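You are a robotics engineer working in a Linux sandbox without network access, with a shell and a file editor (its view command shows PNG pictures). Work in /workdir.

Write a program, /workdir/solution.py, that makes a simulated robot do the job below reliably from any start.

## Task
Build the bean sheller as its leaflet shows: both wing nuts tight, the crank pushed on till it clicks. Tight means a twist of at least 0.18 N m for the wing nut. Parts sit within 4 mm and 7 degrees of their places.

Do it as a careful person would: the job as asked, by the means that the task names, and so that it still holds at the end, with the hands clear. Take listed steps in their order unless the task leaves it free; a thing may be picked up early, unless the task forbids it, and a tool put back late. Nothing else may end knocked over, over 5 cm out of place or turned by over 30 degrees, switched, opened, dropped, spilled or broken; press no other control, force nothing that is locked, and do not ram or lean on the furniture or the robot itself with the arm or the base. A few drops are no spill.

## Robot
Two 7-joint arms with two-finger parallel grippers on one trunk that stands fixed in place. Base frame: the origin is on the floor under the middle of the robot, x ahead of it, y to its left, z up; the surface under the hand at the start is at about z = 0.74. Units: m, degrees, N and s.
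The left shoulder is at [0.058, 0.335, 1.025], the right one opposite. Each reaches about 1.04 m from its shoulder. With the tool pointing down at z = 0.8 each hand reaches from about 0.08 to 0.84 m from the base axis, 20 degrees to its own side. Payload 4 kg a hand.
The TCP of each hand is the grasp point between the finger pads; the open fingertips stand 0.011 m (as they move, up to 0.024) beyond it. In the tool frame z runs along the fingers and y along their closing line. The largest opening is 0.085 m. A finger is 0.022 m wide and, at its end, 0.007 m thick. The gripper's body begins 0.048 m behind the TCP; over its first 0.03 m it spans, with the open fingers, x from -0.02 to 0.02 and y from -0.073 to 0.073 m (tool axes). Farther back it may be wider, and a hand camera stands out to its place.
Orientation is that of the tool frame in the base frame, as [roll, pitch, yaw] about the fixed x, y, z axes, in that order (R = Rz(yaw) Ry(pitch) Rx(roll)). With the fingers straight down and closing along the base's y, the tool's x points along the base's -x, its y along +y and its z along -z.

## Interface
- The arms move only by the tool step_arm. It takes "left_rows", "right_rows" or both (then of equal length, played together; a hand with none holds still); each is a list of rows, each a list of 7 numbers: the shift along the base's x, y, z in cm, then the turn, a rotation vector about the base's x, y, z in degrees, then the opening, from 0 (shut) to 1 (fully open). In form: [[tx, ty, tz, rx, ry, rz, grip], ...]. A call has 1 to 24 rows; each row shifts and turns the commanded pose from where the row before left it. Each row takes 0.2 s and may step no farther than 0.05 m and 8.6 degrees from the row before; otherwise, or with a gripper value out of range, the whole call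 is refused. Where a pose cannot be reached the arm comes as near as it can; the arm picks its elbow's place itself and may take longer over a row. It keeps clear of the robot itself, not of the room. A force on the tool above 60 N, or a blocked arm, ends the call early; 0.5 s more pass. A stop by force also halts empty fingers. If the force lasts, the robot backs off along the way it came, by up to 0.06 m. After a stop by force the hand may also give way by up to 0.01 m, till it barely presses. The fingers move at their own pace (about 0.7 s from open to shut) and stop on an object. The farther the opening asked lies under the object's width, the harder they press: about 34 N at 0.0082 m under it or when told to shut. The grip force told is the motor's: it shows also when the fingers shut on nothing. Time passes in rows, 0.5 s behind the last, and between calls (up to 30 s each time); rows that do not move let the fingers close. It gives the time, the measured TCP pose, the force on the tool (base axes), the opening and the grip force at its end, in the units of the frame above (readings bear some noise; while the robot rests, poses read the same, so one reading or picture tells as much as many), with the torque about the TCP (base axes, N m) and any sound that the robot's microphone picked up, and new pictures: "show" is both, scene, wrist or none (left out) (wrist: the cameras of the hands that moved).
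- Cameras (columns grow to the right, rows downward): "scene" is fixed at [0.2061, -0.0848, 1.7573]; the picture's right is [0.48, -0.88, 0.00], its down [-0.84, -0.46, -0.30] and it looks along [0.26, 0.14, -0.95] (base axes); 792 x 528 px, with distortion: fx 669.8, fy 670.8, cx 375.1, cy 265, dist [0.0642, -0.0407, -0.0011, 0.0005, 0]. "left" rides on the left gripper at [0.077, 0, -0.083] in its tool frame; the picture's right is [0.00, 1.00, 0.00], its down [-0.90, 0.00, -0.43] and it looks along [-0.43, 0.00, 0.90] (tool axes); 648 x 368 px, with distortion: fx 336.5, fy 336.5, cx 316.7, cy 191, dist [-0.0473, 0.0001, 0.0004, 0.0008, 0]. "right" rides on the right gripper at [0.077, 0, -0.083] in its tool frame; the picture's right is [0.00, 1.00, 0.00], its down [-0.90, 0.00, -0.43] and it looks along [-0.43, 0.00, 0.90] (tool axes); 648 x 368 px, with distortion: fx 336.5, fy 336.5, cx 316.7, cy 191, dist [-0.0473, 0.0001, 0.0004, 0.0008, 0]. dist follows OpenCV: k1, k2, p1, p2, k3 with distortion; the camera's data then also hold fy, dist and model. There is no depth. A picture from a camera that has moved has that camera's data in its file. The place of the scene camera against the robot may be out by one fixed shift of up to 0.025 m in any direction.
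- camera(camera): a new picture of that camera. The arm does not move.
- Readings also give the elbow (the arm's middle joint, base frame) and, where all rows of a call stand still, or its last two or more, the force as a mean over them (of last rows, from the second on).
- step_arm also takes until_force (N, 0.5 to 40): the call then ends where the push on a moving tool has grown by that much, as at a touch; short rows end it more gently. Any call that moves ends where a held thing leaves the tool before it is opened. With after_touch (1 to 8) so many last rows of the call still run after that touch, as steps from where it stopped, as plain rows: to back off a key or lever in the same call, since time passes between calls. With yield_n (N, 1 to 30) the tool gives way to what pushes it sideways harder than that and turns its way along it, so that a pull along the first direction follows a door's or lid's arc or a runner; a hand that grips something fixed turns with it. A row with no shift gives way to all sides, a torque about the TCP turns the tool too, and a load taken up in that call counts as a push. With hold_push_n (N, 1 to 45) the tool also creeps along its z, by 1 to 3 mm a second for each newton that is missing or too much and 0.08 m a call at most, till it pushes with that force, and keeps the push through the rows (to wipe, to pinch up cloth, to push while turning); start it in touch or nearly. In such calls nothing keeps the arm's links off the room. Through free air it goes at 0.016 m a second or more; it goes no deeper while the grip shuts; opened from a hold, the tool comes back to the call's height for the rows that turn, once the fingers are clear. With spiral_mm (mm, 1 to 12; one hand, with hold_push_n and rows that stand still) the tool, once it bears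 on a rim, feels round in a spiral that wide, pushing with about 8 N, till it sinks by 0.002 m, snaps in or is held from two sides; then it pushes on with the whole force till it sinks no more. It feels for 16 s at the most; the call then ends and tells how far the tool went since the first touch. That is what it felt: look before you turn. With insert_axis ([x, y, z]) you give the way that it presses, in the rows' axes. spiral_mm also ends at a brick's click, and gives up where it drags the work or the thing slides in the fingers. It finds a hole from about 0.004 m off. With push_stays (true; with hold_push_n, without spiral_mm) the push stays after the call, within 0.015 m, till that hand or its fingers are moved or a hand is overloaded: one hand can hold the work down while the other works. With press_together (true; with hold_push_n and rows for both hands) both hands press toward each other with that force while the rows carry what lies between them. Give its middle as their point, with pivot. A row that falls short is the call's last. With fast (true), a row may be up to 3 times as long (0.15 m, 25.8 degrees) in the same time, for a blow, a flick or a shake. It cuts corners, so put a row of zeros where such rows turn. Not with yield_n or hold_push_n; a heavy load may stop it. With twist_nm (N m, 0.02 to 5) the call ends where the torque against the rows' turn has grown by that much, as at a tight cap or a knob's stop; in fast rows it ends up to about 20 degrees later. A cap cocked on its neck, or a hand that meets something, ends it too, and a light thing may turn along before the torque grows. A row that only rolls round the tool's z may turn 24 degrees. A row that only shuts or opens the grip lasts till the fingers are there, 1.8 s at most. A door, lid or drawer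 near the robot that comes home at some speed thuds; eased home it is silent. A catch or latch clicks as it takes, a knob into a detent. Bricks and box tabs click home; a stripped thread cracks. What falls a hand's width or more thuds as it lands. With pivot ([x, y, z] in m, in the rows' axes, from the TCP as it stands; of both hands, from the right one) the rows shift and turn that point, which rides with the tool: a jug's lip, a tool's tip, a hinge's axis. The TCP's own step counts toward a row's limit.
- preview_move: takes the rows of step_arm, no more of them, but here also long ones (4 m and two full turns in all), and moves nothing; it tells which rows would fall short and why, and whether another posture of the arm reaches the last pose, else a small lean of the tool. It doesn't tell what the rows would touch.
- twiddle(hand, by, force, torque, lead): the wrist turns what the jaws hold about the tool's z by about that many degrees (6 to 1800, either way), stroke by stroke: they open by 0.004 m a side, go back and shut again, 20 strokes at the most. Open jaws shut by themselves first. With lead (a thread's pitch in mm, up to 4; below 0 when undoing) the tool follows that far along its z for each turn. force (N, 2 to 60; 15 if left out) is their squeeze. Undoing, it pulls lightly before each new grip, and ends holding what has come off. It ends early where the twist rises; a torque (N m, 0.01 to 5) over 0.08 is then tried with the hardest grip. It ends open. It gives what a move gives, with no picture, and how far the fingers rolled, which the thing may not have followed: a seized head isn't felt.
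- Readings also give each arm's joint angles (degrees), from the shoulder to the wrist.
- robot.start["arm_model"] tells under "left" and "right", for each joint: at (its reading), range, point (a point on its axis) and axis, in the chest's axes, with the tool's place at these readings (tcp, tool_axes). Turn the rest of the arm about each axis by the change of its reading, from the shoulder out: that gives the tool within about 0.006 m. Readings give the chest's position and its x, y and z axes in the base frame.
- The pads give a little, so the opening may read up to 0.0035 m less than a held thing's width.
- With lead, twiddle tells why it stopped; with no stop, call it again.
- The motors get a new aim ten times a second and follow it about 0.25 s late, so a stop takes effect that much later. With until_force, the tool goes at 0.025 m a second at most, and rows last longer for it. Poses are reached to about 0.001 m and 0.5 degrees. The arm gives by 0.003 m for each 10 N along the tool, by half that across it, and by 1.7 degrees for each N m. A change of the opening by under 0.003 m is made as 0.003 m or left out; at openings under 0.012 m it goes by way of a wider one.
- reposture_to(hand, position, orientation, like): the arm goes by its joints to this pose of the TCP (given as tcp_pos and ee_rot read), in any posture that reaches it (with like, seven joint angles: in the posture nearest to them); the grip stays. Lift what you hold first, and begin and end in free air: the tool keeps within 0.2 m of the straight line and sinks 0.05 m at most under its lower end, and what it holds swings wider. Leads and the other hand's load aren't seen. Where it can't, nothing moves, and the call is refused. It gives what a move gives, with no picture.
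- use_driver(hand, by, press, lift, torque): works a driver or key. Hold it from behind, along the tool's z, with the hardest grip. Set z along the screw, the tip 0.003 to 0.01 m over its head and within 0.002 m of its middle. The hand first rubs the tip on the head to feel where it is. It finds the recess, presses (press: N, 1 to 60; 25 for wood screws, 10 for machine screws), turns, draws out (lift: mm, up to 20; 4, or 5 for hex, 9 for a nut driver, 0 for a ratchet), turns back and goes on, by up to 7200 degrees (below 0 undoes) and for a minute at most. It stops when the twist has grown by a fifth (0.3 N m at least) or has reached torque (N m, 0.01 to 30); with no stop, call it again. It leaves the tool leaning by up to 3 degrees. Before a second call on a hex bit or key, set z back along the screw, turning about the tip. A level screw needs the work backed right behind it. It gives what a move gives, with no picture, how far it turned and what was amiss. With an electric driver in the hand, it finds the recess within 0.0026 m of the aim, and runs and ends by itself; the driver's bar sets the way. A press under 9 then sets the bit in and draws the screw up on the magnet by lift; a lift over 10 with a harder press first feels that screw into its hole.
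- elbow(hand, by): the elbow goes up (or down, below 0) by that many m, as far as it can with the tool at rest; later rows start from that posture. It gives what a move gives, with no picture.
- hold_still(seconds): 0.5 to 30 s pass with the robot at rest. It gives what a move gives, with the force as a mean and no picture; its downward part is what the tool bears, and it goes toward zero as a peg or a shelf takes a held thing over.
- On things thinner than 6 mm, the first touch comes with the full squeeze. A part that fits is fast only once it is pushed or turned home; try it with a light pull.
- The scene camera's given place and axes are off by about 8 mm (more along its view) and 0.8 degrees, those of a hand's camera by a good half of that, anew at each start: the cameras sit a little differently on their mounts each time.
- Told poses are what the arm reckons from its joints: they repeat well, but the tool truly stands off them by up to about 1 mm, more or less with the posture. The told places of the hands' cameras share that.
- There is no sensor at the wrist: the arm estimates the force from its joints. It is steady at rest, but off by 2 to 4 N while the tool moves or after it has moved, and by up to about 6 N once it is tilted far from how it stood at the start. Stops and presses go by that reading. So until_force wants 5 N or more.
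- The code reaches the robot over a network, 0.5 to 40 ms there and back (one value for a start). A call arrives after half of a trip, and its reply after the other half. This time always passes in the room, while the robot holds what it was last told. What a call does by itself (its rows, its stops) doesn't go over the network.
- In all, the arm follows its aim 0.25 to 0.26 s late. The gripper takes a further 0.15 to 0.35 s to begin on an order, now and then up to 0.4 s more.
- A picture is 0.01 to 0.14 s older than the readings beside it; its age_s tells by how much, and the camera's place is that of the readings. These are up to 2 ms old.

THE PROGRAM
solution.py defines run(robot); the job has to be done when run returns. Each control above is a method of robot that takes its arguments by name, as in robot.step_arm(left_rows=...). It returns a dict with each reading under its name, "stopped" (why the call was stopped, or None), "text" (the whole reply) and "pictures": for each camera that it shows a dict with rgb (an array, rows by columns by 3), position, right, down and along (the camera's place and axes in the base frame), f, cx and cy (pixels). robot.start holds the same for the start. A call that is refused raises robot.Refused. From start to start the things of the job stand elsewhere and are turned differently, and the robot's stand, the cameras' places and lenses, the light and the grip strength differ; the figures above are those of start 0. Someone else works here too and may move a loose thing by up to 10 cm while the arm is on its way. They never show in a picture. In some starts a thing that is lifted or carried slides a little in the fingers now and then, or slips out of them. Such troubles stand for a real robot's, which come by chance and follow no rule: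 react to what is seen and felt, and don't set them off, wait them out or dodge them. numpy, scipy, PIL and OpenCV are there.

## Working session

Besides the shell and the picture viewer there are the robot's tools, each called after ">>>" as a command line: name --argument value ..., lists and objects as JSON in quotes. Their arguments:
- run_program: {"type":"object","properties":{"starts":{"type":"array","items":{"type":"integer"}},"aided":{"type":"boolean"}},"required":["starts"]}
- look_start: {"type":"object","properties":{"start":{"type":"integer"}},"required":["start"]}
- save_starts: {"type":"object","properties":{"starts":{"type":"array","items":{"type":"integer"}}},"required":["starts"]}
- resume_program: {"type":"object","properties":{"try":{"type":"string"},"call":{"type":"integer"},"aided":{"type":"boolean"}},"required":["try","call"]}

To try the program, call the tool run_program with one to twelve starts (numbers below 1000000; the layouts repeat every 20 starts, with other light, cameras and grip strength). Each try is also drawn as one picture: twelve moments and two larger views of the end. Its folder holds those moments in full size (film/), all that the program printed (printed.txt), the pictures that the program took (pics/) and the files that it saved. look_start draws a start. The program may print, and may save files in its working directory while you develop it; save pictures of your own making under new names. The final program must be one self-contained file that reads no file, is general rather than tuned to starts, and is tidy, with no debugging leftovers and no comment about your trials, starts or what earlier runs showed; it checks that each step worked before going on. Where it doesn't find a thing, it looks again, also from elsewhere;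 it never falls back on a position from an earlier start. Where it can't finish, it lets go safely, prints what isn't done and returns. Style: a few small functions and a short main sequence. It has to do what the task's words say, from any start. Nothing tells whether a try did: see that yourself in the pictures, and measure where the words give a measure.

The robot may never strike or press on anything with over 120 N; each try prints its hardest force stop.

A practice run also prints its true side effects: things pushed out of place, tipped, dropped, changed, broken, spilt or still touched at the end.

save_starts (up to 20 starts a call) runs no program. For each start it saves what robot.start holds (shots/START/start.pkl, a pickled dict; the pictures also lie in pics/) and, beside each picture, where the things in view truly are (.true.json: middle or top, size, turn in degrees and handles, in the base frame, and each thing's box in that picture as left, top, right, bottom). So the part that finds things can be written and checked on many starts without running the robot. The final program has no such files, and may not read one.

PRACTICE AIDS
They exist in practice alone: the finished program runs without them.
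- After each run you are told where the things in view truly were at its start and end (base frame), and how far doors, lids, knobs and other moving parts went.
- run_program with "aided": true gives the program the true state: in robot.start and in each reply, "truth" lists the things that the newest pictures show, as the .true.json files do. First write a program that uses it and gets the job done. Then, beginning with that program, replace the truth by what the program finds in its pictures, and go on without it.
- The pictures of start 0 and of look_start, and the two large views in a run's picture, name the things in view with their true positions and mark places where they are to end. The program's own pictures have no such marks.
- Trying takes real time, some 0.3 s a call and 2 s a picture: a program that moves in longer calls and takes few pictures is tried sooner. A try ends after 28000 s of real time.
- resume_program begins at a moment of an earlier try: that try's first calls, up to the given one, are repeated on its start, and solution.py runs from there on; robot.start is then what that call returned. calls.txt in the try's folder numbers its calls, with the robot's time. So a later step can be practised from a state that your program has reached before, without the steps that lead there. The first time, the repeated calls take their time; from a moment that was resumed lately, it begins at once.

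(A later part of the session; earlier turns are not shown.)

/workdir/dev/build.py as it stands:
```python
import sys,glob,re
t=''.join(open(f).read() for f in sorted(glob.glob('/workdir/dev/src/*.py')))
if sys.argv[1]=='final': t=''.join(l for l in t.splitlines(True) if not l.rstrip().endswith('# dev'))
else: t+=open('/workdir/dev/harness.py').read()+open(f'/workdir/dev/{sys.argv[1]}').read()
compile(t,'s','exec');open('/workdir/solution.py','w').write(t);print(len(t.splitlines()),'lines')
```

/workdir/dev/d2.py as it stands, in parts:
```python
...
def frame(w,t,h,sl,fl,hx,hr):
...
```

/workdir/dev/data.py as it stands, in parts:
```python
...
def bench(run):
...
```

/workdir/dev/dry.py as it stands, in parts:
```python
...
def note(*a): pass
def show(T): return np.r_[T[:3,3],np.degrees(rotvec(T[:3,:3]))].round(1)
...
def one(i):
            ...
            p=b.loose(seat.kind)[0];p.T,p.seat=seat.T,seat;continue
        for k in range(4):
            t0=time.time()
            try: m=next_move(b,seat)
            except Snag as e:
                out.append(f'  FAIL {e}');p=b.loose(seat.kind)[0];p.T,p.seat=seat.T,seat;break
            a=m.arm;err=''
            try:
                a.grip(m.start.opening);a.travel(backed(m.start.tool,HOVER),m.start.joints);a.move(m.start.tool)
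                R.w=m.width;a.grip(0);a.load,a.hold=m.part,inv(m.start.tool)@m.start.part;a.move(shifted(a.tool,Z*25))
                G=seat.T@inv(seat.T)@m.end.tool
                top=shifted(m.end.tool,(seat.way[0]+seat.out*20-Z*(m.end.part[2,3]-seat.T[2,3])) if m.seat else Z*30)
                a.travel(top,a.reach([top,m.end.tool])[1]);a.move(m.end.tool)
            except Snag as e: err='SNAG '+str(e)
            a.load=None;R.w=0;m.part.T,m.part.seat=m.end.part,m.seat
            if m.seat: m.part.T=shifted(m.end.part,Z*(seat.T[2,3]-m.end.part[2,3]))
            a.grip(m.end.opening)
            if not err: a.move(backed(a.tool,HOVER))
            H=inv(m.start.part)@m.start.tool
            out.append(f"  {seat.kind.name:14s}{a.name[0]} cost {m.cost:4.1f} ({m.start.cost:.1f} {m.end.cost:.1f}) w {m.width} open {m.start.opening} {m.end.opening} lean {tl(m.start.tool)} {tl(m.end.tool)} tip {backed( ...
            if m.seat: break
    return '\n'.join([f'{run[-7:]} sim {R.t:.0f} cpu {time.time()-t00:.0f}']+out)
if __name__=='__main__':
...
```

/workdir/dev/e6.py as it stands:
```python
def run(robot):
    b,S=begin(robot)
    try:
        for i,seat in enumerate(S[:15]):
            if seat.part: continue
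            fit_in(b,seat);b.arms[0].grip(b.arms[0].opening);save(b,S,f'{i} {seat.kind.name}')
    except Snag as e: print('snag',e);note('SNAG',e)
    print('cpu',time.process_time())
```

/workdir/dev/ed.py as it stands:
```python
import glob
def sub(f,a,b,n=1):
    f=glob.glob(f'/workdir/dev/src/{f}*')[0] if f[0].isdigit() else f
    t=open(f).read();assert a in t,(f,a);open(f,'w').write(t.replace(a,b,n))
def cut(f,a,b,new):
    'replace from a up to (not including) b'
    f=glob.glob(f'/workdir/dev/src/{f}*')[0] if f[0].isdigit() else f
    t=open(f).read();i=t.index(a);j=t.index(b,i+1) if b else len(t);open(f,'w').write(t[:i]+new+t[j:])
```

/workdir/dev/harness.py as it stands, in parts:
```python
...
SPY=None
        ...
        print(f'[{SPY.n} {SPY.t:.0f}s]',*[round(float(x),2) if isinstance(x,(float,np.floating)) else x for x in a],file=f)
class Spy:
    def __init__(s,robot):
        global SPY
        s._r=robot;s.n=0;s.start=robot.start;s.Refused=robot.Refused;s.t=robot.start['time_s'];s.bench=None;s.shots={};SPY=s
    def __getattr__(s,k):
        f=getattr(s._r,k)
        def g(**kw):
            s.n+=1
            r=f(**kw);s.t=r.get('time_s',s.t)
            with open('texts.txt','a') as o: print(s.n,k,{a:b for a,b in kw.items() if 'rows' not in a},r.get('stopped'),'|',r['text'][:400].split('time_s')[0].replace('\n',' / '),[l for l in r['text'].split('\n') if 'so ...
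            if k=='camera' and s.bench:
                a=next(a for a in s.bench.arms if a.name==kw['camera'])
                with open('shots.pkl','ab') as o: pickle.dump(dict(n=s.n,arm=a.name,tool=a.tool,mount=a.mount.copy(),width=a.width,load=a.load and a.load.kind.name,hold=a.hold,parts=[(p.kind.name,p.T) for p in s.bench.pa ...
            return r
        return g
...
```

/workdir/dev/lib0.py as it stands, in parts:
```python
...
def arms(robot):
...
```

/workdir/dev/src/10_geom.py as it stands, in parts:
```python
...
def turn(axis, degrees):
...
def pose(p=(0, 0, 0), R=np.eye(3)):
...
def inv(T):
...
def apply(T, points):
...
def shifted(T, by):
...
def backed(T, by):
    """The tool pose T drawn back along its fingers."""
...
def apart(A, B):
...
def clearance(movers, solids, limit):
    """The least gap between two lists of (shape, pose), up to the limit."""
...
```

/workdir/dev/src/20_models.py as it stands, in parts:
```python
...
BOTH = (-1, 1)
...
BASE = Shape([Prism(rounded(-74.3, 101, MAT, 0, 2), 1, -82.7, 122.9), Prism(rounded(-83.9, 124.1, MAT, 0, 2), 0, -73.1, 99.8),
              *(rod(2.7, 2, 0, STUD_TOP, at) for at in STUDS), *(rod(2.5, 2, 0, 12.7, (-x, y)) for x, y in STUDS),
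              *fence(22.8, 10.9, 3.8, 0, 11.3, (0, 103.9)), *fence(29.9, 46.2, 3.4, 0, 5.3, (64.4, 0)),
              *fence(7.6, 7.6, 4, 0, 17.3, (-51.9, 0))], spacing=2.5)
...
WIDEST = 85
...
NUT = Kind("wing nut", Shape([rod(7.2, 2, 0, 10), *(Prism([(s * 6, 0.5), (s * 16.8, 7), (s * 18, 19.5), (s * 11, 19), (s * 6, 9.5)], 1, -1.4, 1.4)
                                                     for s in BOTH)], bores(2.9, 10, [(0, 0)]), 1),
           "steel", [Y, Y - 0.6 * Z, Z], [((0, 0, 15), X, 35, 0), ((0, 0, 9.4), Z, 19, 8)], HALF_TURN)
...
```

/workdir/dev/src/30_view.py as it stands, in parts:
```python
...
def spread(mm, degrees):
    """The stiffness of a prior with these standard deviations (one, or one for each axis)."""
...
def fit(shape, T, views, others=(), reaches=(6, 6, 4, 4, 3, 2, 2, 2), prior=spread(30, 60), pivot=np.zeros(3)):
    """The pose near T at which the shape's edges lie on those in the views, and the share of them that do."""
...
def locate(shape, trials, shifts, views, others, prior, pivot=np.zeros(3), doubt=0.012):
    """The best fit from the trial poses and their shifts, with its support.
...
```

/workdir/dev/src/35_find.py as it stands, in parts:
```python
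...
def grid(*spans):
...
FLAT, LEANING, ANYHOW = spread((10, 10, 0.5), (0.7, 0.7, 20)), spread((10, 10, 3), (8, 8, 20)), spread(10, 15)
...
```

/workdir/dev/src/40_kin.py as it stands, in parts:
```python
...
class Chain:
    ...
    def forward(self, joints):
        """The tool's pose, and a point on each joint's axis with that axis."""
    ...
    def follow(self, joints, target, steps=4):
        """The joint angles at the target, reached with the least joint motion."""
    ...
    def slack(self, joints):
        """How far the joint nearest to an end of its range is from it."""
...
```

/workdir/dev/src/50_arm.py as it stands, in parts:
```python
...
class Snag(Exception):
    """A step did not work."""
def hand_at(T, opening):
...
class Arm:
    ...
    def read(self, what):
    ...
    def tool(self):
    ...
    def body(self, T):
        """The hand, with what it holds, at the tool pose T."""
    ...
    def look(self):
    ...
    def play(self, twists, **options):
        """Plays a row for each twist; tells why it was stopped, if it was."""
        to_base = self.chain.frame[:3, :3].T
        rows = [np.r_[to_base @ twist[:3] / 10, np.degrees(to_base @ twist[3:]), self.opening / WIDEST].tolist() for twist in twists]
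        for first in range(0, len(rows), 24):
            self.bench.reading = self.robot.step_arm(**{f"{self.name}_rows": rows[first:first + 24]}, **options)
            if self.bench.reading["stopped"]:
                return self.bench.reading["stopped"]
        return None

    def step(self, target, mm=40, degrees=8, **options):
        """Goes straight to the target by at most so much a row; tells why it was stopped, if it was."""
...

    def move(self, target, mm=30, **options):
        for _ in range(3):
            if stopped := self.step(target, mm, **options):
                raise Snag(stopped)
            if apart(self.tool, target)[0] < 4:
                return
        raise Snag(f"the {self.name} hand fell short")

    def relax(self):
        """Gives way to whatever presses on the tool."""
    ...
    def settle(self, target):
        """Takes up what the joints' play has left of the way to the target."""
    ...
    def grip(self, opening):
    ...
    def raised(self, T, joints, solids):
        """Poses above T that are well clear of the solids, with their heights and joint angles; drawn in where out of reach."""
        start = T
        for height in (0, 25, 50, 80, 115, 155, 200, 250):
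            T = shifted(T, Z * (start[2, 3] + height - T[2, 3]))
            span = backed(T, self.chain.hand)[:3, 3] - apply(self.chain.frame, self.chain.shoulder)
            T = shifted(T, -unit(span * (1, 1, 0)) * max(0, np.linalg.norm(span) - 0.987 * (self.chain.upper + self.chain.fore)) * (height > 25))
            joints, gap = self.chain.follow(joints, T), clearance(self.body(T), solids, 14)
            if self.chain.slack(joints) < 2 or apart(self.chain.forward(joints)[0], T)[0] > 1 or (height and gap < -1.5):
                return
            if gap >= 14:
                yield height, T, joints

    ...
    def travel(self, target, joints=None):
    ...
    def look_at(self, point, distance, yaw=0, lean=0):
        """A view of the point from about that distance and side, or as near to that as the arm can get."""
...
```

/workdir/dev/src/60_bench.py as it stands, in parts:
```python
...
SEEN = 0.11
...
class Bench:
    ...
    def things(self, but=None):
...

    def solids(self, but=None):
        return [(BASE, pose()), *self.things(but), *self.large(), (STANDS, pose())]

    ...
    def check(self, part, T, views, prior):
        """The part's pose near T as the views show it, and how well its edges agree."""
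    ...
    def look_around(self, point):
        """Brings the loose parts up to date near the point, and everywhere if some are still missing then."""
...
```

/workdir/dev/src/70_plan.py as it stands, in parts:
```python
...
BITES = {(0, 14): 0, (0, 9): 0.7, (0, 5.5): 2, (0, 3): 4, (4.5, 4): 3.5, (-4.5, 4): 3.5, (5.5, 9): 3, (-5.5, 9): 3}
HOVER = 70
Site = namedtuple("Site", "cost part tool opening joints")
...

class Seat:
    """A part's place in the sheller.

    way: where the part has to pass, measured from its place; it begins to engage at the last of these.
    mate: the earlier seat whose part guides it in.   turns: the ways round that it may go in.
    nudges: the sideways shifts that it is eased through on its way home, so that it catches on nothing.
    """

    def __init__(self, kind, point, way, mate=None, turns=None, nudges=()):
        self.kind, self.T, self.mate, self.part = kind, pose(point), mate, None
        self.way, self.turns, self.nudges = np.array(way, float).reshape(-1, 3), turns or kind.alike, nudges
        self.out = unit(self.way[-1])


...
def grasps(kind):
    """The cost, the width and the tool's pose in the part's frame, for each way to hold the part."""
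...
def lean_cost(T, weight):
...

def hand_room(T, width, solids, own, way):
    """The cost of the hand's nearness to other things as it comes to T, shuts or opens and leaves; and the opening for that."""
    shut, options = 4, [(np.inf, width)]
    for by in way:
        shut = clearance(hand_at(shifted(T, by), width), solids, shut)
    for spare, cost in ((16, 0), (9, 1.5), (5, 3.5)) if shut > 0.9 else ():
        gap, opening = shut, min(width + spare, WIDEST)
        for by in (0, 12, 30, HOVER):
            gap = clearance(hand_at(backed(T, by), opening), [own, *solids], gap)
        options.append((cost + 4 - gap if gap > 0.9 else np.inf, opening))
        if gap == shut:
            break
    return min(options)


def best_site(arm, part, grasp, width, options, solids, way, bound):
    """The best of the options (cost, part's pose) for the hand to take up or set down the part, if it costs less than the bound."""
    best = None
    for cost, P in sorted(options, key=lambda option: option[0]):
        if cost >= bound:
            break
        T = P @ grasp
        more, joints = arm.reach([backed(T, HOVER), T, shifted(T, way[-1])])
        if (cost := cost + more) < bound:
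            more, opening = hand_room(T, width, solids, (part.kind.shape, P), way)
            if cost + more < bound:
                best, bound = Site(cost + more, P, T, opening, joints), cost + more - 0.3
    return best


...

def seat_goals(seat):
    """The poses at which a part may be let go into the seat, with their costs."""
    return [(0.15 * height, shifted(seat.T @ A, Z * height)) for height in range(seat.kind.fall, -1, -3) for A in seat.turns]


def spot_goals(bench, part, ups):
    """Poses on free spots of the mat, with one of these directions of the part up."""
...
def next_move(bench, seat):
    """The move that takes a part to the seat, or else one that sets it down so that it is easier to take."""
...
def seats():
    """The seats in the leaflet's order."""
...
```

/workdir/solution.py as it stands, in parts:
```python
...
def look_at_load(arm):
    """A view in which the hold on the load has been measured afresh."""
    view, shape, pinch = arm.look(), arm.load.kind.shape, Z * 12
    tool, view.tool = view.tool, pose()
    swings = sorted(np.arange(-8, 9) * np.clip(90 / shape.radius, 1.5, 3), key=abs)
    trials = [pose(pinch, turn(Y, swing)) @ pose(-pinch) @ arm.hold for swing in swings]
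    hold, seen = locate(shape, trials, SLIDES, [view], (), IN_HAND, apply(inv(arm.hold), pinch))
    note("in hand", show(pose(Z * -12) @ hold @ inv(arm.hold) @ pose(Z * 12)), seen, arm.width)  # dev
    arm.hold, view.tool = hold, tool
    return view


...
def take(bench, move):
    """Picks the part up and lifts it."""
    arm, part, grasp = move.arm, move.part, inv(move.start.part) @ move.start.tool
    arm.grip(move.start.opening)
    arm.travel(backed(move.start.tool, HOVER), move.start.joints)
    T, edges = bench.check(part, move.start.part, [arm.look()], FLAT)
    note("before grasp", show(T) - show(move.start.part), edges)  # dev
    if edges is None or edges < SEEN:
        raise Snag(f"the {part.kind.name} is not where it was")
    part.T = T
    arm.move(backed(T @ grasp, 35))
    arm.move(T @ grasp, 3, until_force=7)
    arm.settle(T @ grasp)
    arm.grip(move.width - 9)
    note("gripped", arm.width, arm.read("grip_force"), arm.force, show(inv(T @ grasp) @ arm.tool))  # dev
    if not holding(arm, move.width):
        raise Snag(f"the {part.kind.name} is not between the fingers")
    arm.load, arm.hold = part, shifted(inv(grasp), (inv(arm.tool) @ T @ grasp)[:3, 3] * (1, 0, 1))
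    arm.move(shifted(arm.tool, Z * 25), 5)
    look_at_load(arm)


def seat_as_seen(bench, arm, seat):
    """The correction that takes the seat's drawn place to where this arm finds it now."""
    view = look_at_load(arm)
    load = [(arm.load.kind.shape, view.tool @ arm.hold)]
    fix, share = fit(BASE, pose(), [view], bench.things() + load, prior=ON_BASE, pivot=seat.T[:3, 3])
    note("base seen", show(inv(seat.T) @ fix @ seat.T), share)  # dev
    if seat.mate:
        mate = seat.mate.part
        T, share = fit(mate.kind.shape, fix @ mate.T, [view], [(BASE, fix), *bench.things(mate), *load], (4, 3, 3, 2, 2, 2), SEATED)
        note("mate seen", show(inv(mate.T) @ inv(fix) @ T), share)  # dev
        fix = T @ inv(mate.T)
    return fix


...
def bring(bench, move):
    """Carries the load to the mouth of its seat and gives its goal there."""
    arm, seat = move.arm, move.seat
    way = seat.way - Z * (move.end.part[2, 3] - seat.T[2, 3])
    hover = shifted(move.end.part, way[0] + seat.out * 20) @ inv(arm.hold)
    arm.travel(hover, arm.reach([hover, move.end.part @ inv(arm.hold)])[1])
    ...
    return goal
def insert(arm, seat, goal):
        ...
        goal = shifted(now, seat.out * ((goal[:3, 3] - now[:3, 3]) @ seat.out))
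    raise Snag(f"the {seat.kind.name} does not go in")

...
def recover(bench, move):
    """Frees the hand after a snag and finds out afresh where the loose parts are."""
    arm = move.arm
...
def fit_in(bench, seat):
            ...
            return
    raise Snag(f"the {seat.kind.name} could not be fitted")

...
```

```bash
cd /workdir/dev; export OMP_NUM_THREADS=1; python3 - <<'EOF'
from ed import *
cut('70','def hand_room','def seat_goals','''class Site:
    """A pose at which the hand might take up or put down a part, with a first cost; way holds the shifts that it passes."""

    def __init__(self, cost, kind, part, grasp, width, solids, way):
        self.cost, self.kind, self.part, self.tool, self.width, self.solids, self.way = cost, kind, part, part @ grasp, width, solids, way

    @cached_property
    def room(self):
        """The cost of the hand's nearness to other things as it comes, shuts or opens and leaves; and the opening for that."""
        shut, options = 4, [(np.inf, self.width)]
        for by in self.way:
            shut = clearance(hand_at(shifted(self.tool, by), self.width), self.solids, shut) if shut > 0.9 else 0
        for spare, cost in SPARES.items() if shut > 0.9 else ():
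            gap, opening = shut, min(self.width + spare, WIDEST)
            for by in (0, 12, 30, HOVER):
                gap = clearance(hand_at(backed(self.tool, by), opening), [(self.kind.shape, self.part), *self.solids], gap)
            options.append((cost + 4 - gap if gap > 0.9 else np.inf, opening))
            if gap == shut:
                break
        return min(options)

    @property
    def opening(self):
        return self.room[1]

    def reach(self, arm):
        return arm.reach([backed(self.tool, HOVER), self.tool, shifted(self.tool, self.way[-1])])


def best_site(arm, sites, bound):
    """The whole cost of the best of the sites for this arm, and that site; None unless it costs less than the bound."""
    best = None
    for site in sites:
        if site.cost < bound and (cost := site.cost + site.room[0]) < bound and (cost := cost + site.reach(arm)[0]) < bound:
            best, bound = (cost, site), cost - 0.3
    return best


def sites(kind, options, grasp, width, solids, way, weight):
    """The sites for those of the options (cost, part's pose) at which the hand does not lean too far, the cheapest first."""
    costed = [(cost + lean_cost(P @ grasp, weight), P) for cost, P in options]
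    return sorted((Site(cost, kind, P, grasp, width, solids, way) for cost, P in costed if np.isfinite(cost)), key=lambda site: site.cost)


def best_move(bench, parts, goals, seat=None, bound=40):
    """The best way to bring one of the parts to one of the goals (cost, pose), or None."""
    kind, best, candidates, solids = parts[0].kind, None, [], {part: bench.solids(part) for part in parts}
    way, weight = (LIFT, 0.5) if seat is None else (np.r_[LIFT[:2], seat.way[::-1]], 30 if kind is NUT else 1)
    for cost, width, grasp in grasps(kind):
        starts = {part: sites(kind, [(0, part.T @ A) for A in kind.alike], grasp, width, solids[part], LIFT, 0.5) for part in parts}
        if any(starts.values()) and (ends := sites(kind, goals, grasp, width, solids[parts[0]], way, weight)):
            candidates += [(cost, part, starts[part], ends) for part in parts if starts[part]]
    for (cost, part, starts, ends), arm in itertools.product(sorted(candidates, key=lambda c: c[0] + c[2][0].cost + c[3][0].cost), bench.arms):
        fewer, more = (starts, ends) if seat is None else (ends, starts)
        first = best_site(arm, fewer, bound - cost - more[0].cost)
        if second := first and best_site(arm, more, bound - cost - first[0]):
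            start, end = (first[1], second[1]) if seat is None else (second[1], first[1])
            best = Move(cost + first[0] + second[0], arm, part, start, end, seat)
            bound = best.cost - 0.3
    return best


''')
cut('70','HOVER = 70','\n\nclass Seat','''SPARES = {16: 0, 9: 1.5, 5: 3.5}
HOVER = 70
LIFT = np.outer((0, 15, 40), Z)
Move = namedtuple("Move", "cost arm part start end seat")
''')
t=open('dry.py').read()
t=t.replace('m.start.joints','m.start.reach(a)[1]').replace('m.width','m.start.width').replace('({m.start.cost:.1f} {m.end.cost:.1f})','({m.start.room[0]:.1f} {m.end.room[0]:.1f})')
t=t.replace("if m.seat: break","if m.seat: break\n            if k==3: out.append('  FAIL loop');m.part.T,m.part.seat=seat.T,seat")
open('dry.py','w').write(t)
EOF
time python3 dry.py $(seq 0 19) > dry.txt; grep "sim" dry.txt | tr '\n' ';'; echo; awk '/sim/{s=$1} /FAIL|SNAG|LIMIT/{print s,$0}' dry.txt
```

```text
Still running in the background as job /tmp/bash_jobs.1000/7dc0acc994a8 (pid 20231).
```

```bash
cd /workdir/dev; cat > src/80_steps.py <<'EOF'


# ---------------------------------------------------------------- handling parts

IN_HAND = spread((1, 0.5, 0.8), (1, 3, 1))
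ON_BASE = spread((1, 1, 0.7), 0.2)
SEATED = spread((0.7, 0.7, 0.1), (0.2, 0.2, 1))
SLIDES = grid(np.arange(-10, 10.5), [0], np.arange(-6, 14.5))
PLAY = grid(np.arange(-1.5, 2), np.arange(-1.5, 2), [0])


def look_at_load(bench, arm):
    """A view in which the hold on the load has been measured afresh."""
    view, shape, pinch = arm.look(), arm.load.kind.held, Z * 12
    tool, view.tool = view.tool, pose()
    swings = sorted(np.arange(-8, 9) * np.clip(90 / shape.radius, 1.5, 3), key=abs)
    trials = [pose(pinch, turn(Y, swing)) @ pose(-pinch) @ arm.hold for swing in swings]
    others = [(other, inv(tool) @ T) for other, T in bench.fixtures() if clearance(hand_at(tool, arm.width), [(other, T)], 25) < 25]
    hold, seen = locate(shape, trials, SLIDES, [view], others, IN_HAND, apply(inv(arm.hold), pinch))
    note("in hand", show(pose(Z * -12) @ hold @ inv(arm.hold) @ pose(Z * 12)), seen, arm.width, wrong(arm.load, tool @ hold, tool))  # dev
    arm.hold, view.tool = hold, tool
    if seen < 0.12:
        raise Snag(f"the {arm.load.kind.name} does not sit in the fingers as it should")
    return view


def take(bench, move):
    """Picks the part up and lifts it."""
    arm, part, site = move.arm, move.part, move.start
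    grasp = inv(site.part) @ site.tool
    arm.grip(site.opening)
    arm.travel(backed(site.tool, HOVER), site.reach(arm)[1])
    T, edges = bench.check(part, site.part, [arm.look()], FLAT)
    note("before grasp", show(T) - show(site.part), edges, wrong(part, T))  # dev
    if edges < SEEN or apart(T @ grasp, site.tool)[0] > 5:
        raise Snag(f"the {part.kind.name} is not where it was")
    part.T = T
    arm.move(backed(T @ grasp, 35))
    arm.move(T @ grasp, 3, until_force=7)
    arm.settle(T @ grasp)
    arm.grip(site.width - 9)
    note("gripped", arm.width, arm.read("grip_force"), arm.force, show(inv(T @ grasp) @ arm.tool))  # dev
    if abs(arm.width - site.width + 0.5) > min(3.5, site.width / 2):
        raise Snag(f"the {part.kind.name} is not between the fingers")
    arm.load, arm.hold = part, shifted(inv(grasp), (inv(arm.tool) @ T @ grasp)[:3, 3] * (1, 0, 1))
    arm.move(shifted(arm.tool, Z * 25), 5)
    look_at_load(bench, arm)


def seat_as_seen(bench, arm, seat):
    """The correction that takes the seat's drawn place to where this arm finds it now."""
    view = look_at_load(bench, arm)
    load = [(arm.load.kind.shape, view.tool @ arm.hold)]
    fix, share = fit(BASE, pose(), [view], bench.things() + load, prior=ON_BASE, pivot=seat.T[:3, 3])
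    note("base seen", show(inv(seat.T) @ fix @ seat.T), share)  # dev
    if seat.mate:
        mate = seat.mate.part
        T, share = fit(mate.kind.shape, fix @ mate.T, [view], [(BASE, fix), *bench.things(mate), *load], (4, 3, 3, 2, 2, 2), SEATED)
        note("mate seen", show(inv(mate.T) @ inv(fix) @ T), share)  # dev
        fix = T @ inv(mate.T)
    return fix


def bring(bench, move):
    """Carries the load to the mouth of its seat and gives its goal there."""
    arm, seat = move.arm, move.seat
    way = seat.way - Z * (move.end.part[2, 3] - seat.T[2, 3])
    hover = shifted(move.end.part, way[0] + seat.out * 20) @ inv(arm.hold)
    arm.travel(hover, arm.reach([hover, move.end.part @ inv(arm.hold)])[1])
    goal = seat_as_seen(bench, arm, seat) @ move.end.part
    for by in [*way[:-1], way[-1] + seat.out * 8]:
        arm.move(shifted(goal, by) @ inv(arm.hold), 4, until_force=8)
    arm.move(shifted(goal, way[-1] + seat.out * 3) @ inv(arm.hold))
    arm.settle(shifted(goal, way[-1] + seat.out * 3) @ inv(arm.hold))
    return goal


def shortfall(arm, seat, goal):
    return (arm.carried[:3, 3] - goal[:3, 3]) @ seat.out


def sink(arm, seat, goal):
    """Eases the load toward its goal, and lightly onto its seat, till it is there or bears on something; tells how far it is short."""
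    beyond = 1.5 if (goal[:3, 3] - seat.T[:3, 3]) @ seat.out < 2 else 0
    stopped = arm.carry(shifted(goal, -seat.out * beyond), 2, until_force=6)
    note("sink", stopped and stopped[:60], show(inv(goal) @ arm.carried), arm.force)  # dev
    return shortfall(arm, seat, goal)


def feel_round(arm, seat, goal):
    """Lets the load find its way in from where it bears on a rim; gives the goal in line with that."""
    arm.look()  # dev
    arm.play([np.zeros(6)] * 2, hold_push_n=8, spiral_mm=4, insert_axis=(arm.chain.frame[:3, :3].T @ -seat.out).tolist())
    note("spiral", show(inv(goal) @ arm.carried), arm.force)  # dev
    return pose(arm.carried[:3, 3] - seat.out * shortfall(arm, seat, goal), goal[:3, :3])


def insert(arm, seat, goal):
    """Lowers the load to its goal; tells whether it got there."""
    for _ in range(4):
        if (short := sink(arm, seat, goal)) < 7 and len(seat.nudges):
            for nudge in seat.nudges:
                stopped = arm.carry(shifted(goal, nudge + seat.out * (max(0, shortfall(arm, seat, goal)) - 1.5)), 1, until_force=10)
                note("nudge", bool(stopped), show(inv(goal) @ arm.carried), arm.force)  # dev
            short = sink(arm, seat, shifted(goal, seat.nudges[-1]))
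        if short < 2:
            return True
        goal = feel_round(arm, seat, goal)
    return False


def let_go(arm, opening):
    arm.relax()
    part, part.T = arm.load, arm.carried
    arm.load = None
    arm.grip(opening)
    arm.move(backed(arm.tool, 25), 5)
    arm.move(backed(arm.tool, HOVER - 25))
    return part


def set_down(bench, arm, site):
    hover = shifted(site.part, Z * 35) @ inv(arm.hold)
    arm.travel(hover, arm.reach([hover, site.tool])[1])
    stopped = arm.carry(shifted(site.part, -Z * 3), 2, until_force=5)
    note("set down", stopped and stopped[:60], show(inv(site.part) @ arm.carried), arm.force)  # dev
    part = let_go(arm, site.opening)
    part.T, edges = bench.check(part, site.part, [arm.look()], FLAT)
    note("lies", show(part.T) - show(site.part), edges, wrong(part, part.T))  # dev
    if edges < SEEN:
        raise Snag(f"the {part.kind.name} did not stay where it was put")


def inspect(bench, arm, part, seat, T):
    """Whether two views show the part in its seat, at T; else the part is taken to be where they do show it."""
    shape, others, centre = part.kind.shape, bench.fixtures(part), apply(T, part.kind.shape.centre)
    views = [arm.look(), arm.look_at(centre, 130 + 1.5 * shape.radius, -60 * np.sign(round(centre[1] / 30) or arm.side), -20)]
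    for view in views:
        view.tool = inv(fit(BASE, pose(), [view], [*others[1:], (shape, T)], prior=ON_BASE, pivot=centre)[0]) @ view.tool
    trials = [shifted(T, seat.out * z) for z in range(0, part.kind.fall + 12, 2)]
    trials += [pose(centre + Z * 2.6, turn(X, s * 3)) @ pose(-centre) @ T for s in BOTH if shape.radius > 50]
    found, seen = locate(shape, trials, PLAY, views, others, spread((0.8, 0.8, 2), 2), shape.centre, 0.003)
    moved = apply(found - T, shape.corners) + 0
    note("seated", show(pose(-centre) @ found @ inv(T) @ pose(centre)), seen, np.max(moved @ seat.out), wrong(part, T))  # dev
    part.T = T
    return True


def put_in(bench, move):
    arm, seat = move.arm, move.seat
    if not insert(arm, seat, bring(bench, move)):
        raise Snag(f"the {seat.kind.name} does not go in")
    part = let_go(arm, move.end.opening)
    part.T = shifted(move.end.part, Z * (seat.T[2, 3] - move.end.part[2, 3]))
    if inspect(bench, arm, part, seat, part.T):
        part.seat, seat.part = seat, part


def put_aside(bench, arm):
    """Sets the load down on a free spot, however it is held."""
    kind = arm.load.kind
    options = sites(kind, spot_goals(bench, arm.load, kind.rests), inv(arm.hold), arm.width, bench.solids(), LIFT, 0.5)
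    if not (best := best_site(arm, options, np.inf)):
        raise Snag(f"there is no room to put the {kind.name} down")
    set_down(bench, arm, best[1])


def recover(bench, move):
    """Frees the hand after a snag and finds out afresh where the loose parts are."""
    arm, point = move.arm, move.arm.tool[:3, 3]
    arm.look()  # dev
    arm.relax()
    if arm.load and arm.pinching:
        with suppress(Snag):
            return put_aside(bench, arm)
    if arm.load:
        bench.parts.remove(arm.load)
        arm.load = None
    arm.grip(max(arm.opening, min(move.start.opening, arm.width + 16)))
    arm.step(backed(arm.tool, 25), 5)
    bench.look_around(arm.tool[:3, 3])


def fit_in(bench, seat):
    for _ in range(8):
        move = next_move(bench, seat)
        note("move", seat.kind.name, move.arm.name, round(move.cost, 1), show(move.start.tool), show(move.end.tool), bool(move.seat))  # dev
        try:
            take(bench, move)
            put_in(bench, move) if move.seat else set_down(bench, move.arm, move.end)
        except Snag as snag:
            note("SNAG", snag)  # dev
            recover(bench, move)
        if seat.part:
            return
    raise Snag(f"the {seat.kind.name} could not be fitted")
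EOF
cat dry.txt | grep -c sim
```

```text
14
```

```bash
cd /workdir/dev; cat /tmp/bash_jobs.1000/7dc0acc994a8/stdout /tmp/bash_jobs.1000/7dc0acc994a8/stderr; awk '/sim/{s=$1} /spot/&&!/wing nut/{print s,$0}' dry.txt | cut -c1-130; echo; awk '/sim/{s=$1} /wing nut/&&!/w 35 open 51 51 lean (45 45|0 0|1 0)/{print s,$0}' dry.txt | cut -c1-130
```

```text
_start6 sim 495 cpu 61;start20 sim 502 cpu 65;start21 sim 572 cpu 59;start22 sim 621 cpu 57;start23 sim 572 cpu 128;start24 sim 494 cpu 114;start25 sim 537 cpu 55;start27 sim 543 cpu 92;start28 sim 522 cpu 137;start29 sim 516 cpu 63;start30 sim 482 cpu 71;start31 sim 492 cpu 93;start32 sim 477 cpu 39;start33 sim 506 cpu 83;start34 sim 716 cpu 167;start35 sim 545 cpu 102;start36 sim 534 cpu 98;start37 sim 490 cpu 75;start38 sim 534 cpu 56;start39 sim 505 cpu 44;
start24   wing nut      l cost 16.4 (2.0 0.6) w 35 open 51 51 lean 45 45 tip [-0.  0.  9.] spot [-160.    0.] 2.7s SNAG no clear way for the left hand
start29   FAIL there is no way to take the white bearing
start29   FAIL there is no way to take the gear guard
start30   FAIL there is no way to take the red buffer
start31   wing nut      r cost 15.5 (2.4 0.6) w 35 open 51 51 lean 45 45 tip [-0.  0.  9.] spot [-160.    0.] 4.0s SNAG no clear way for the right hand
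start31   FAIL there is no way to take the wing nut
start32   FAIL there is no way to take the gear guard
start33   FAIL there is no way to take the black roller
start34   FAIL loop
start39   FAIL loop

real	13m49.224s
user	27m27.357s
sys	0m0.531s
start21   gear guard    l cost  4.6 (0.0 0.0) w 44 open 60 60 lean 1 0 tip [ 0.  4. 98.] spot [-160.  -56.] 2.6s 
start21   gear guard    r cost  9.9 (1.2 0.0) w 44 open 60 60 lean 30 60 tip [ 0.  3. 95.] spot [-158.   -2.] 2.4s 
start22   gear guard    l cost  9.4 (0.0 0.0) w 26 open 42 42 lean 15 15 tip [ -0.  -3. 107.] spot [-164.  -55.] 2.7s 
start22   gear guard    l cost 12.9 (0.0 0.0) w 26 open 42 42 lean 45 45 tip [-4. -4. 93.] spot [-162.    2.] 1.2s 
start23   gear guard    l cost  4.8 (0.7 0.0) w 44 open 60 60 lean 15 15 tip [ 0.  3. 99.] spot [-160.  -56.] 2.3s 
start23   gear guard    r cost 10.0 (1.2 0.0) w 44 open 60 60 lean 30 60 tip [ 0.  3. 95.] spot [-158.   -2.] 1.8s 
start24   brass bearing r cost 12.0 (1.3 0.0) w 28 open 44 44 lean 0 0 tip [-0. -4.  4.] spot [-160.   90.] 68.0s 
start25   white bearing l cost 17.0 (0.0 0.1) w 28 open 44 44 lean 45 45 tip [ 0. -0.  9.] spot [-160.   90.] 7.3s 
start31   brass bearing r cost 11.7 (0.5 0.0) w 28 open 44 44 lean 1 0 tip [ 0. -0.  5.] spot [-160.  -60.] 52.3s 
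start31   gear guard    l cost 15.6 (4.0 0.2) w 44 open 53 60 lean 44 45 tip [  0.   0. 100.] spot [-199.  -39.] 1.8s 
start31   gear guard    l cost  4.1 (0.5 0.0) w 44 open 60 60 lean 15 15 tip [-0.  3. 99.] spot [-160.  -56.] 0.6s 
start31   gear guard    l cost 10.1 (1.2 0.0) w 44 open 60 60 lean 30 60 tip [ 0.  3. 95.] spot [-158.    2.] 1.4s 
start34   brass bearing r cost 17.6 (6.0 0.0) w 16 open 21 32 lean 0 0 tip [-5. -4.  8.] spot [ 80. 218.] 5.3s 
start34   brass bearing r cost 21.5 (0.7 0.0) w 28 open 44 44 lean 30 60 tip [-0.  5. 13.] spot [-160.  120.] 8.1s 
start34   white bearing r cost 13.3 (2.4 0.0) w 24 open 40 40 lean 30 60 tip [ 8.  0. 13.] spot [ -10. -180.] 103.7s 
start34   gear guard    l cost  2.7 (0.0 0.0) w 44 open 60 60 lean 0 0 tip [-0.  3. 98.] spot [-160.  -56.] 2.4s 
start34   gear guard    r cost 10.0 (1.2 0.0) w 44 open 60 60 lean 30 60 tip [ 0.  3. 95.] spot [-158.   -2.] 1.7s 
start35   brass bearing r cost 12.2 (0.5 0.0) w 28 open 44 44 lean 1 0 tip [-0. -5.  4.] spot [-130.    0.] 51.4s 
start36   brass bearing r cost 11.4 (0.5 0.0) w 28 open 44 44 lean 0 0 tip [ 0. -5.  4.] spot [-160.  -30.] 49.5s 

start20   wing nut      l cost 15.6 (2.2 0.8) w 19 open 35 35 lean 17 0 tip [ 4. -4.  9.] spot [-153.   -7.] 3.3s 
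start21   wing nut      r cost 16.9 (1.8 1.5) w 19 open 35 35 lean 8 15 tip [-5. -3.  9.] spot [-160.   10.] 4.5s 
start21   wing nut      r cost 15.6 (2.8 0.0) w 35 open 51 51 lean 60 30 tip [0. 2. 9.] spot [-160.    0.] 3.7s 
start25   wing nut      r cost 14.8 (1.9 2.8) w 35 open 51 51 lean 30 60 tip [-0. -1.  9.] spot [-160.    0.] 2.0s 
start27   wing nut      r cost 16.5 (2.3 2.8) w 35 open 51 51 lean 30 60 tip [-0. -1.  9.] spot [-160.    0.] 3.1s 
start31   FAIL there is no way to take the wing nut
start33   wing nut      l cost 15.3 (2.0 2.8) w 35 open 51 51 lean 30 60 tip [ 0. -1.  9.] spot [-160.    0.] 1.5s 
start34   wing nut      l cost 15.6 (1.9 2.8) w 35 open 51 51 lean 30 60 tip [0. 1. 9.] spot [-160.    0.] 1.4s 
start34   wing nut      r cost 16.4 (1.2 1.5) w 19 open 35 35 lean 14 15 tip [-5. -3.  9.] spot [-160.   10.] 2.9s 
start36   wing nut      r cost 18.0 (2.2 2.8) w 35 open 51 51 lean 30 60 tip [-0. -1.  9.] spot [-160.    0.] 2.3s 
start37   wing nut      l cost 15.2 (2.0 2.8) w 35 open 51 51 lean 30 60 tip [ 0. -1.  9.] spot [-160.    0.] 1.6s 
start39   wing nut      r cost 13.0 (2.3 0.0) w 35 open 51 51 lean 25 60 tip [-0. -3. 14.] spot [-160.    0.] 5.0s 
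```

```bash
cd /workdir/dev; python3 - <<'EOF'
from ed import *
sub('50','''    @property
    def other(self):''','''    @property
    def carried(self):
        return self.tool @ self.hold

    @property
    def pinching(self):
        return self.width > self.opening + 1.7

    @property
    def other(self):''')
sub('50','''            if self.bench.reading["stopped"]:
                return self.bench.reading["stopped"]
        return None
''','''            if self.load and not self.pinching:
                raise Snag(f"the {self.load.kind.name} has left the fingers")
            if self.bench.reading["stopped"]:
                return self.bench.reading["stopped"]
        return None
''')
sub('50','''    def move(self''','''    def carry(self, goal, mm, **options):
        return self.step(goal @ inv(self.hold), mm, **options)

    def move(self''')
sub('50','''            joints, gap = self.chain.follow(joints, T), clearance(self.body(T), solids, 14)
            if self.chain.slack(joints) < 2 or apart(self.chain.forward(joints)[0], T)[0] > 1 or (height and gap < -1.5):
                return
            if gap >= 14:
''','''            joints = self.chain.follow(joints, T)
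            if self.chain.slack(joints) < 2 or apart(self.chain.forward(joints)[0], T)[0] > 1:
                return
            if height and clearance(hand_at(T, self.width), solids, 0.1) < -1.5:
                return
            if clearance(self.body(T), solids, 14) >= 14:
''')
sub('60','''    def solids(self, but=None):''','''    def fixtures(self, but=None):
        """The base and the parts in their seats."""
        return [(BASE, pose()), *((part.kind.shape, part.T) for part in self.parts if part.seat and part is not but)]

    def solids(self, but=None):''')
sub('80','    arm.look()  # dev\n    arm.relax()\n','    arm.look()  # dev\n    with suppress(Snag):\n        arm.relax()\n')
t=open('harness.py').read()
t=t.replace("""            r=f(**kw);s.t=r.get('time_s',s.t)
""","""            r=f(**kw);s.t=r.get('time_s',s.t)
            if k=='camera': s.truth=r.get('truth')
""").replace("s.shots={};","s.truth=None;")
t=t.replace("""            with open('texts.txt','a') as o: print(s.n,k,{a:b for a,b in kw.items() if 'rows' not in a},r.get('stopped'),'|',r['text'][:400].split('time_s')[0].replace('\\n',' / '),[l for l in r['text'].split('\\n') if 'sound' in l.lower() or 'hear' in l.lower()],file=o)
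""","""            h=kw.get('hand') or kw.get('camera') or ('left' if 'left_rows' in kw else 'right')
            ls=[l for l in r['text'].split('\\n') if not l.startswith(('left_','right_','time_s','chest','truth'))]
            with open('texts.txt','a') as o: print(s.n,k,h,{a:b for a,b in kw.items() if 'rows' not in a and a not in('hand','camera','like','position','orientation','insert_axis')},'|',' / '.join(ls)[:500],*[r.get(f'{h}_{x}') for x in('tcp_pos','ft_force','wrist_torque','gripper_width','grip_force')],file=o)
""")
t=t.replace("class Spy:","""def wrong(part,T,tool=None):
    L=SPY.truth
    if isinstance(L,dict): L=L.get('things') or [t for l in L.values() for t in l]
    L=[t for t in L or [] if part.kind.name in t['name']]
    if not L: return ''
    o=inv(SPY.bench.arms[0].chain.frame)[:3,3];o=np.array([round((o[0]-3)/50)*50+3,round((o[1]-40)/50)*50+40,766])
    c=apply(T,part.kind.shape.centre);t=min(L,key=lambda t:np.linalg.norm(np.array(t['centre'])*1000-o-c));e=np.array(t['centre'])*1000-o-c
    return f"TRUE {(e if tool is None else e@tool[:3,:3]).round(1)} tilt {t.get('tilt')} vs {np.degrees(np.arccos(min(1,abs(T[2,2])))):.0f}"
class Spy:""")
open('harness.py','w').write(t)
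EOF
python3 build.py e6.py
```

```text
1571 lines
```

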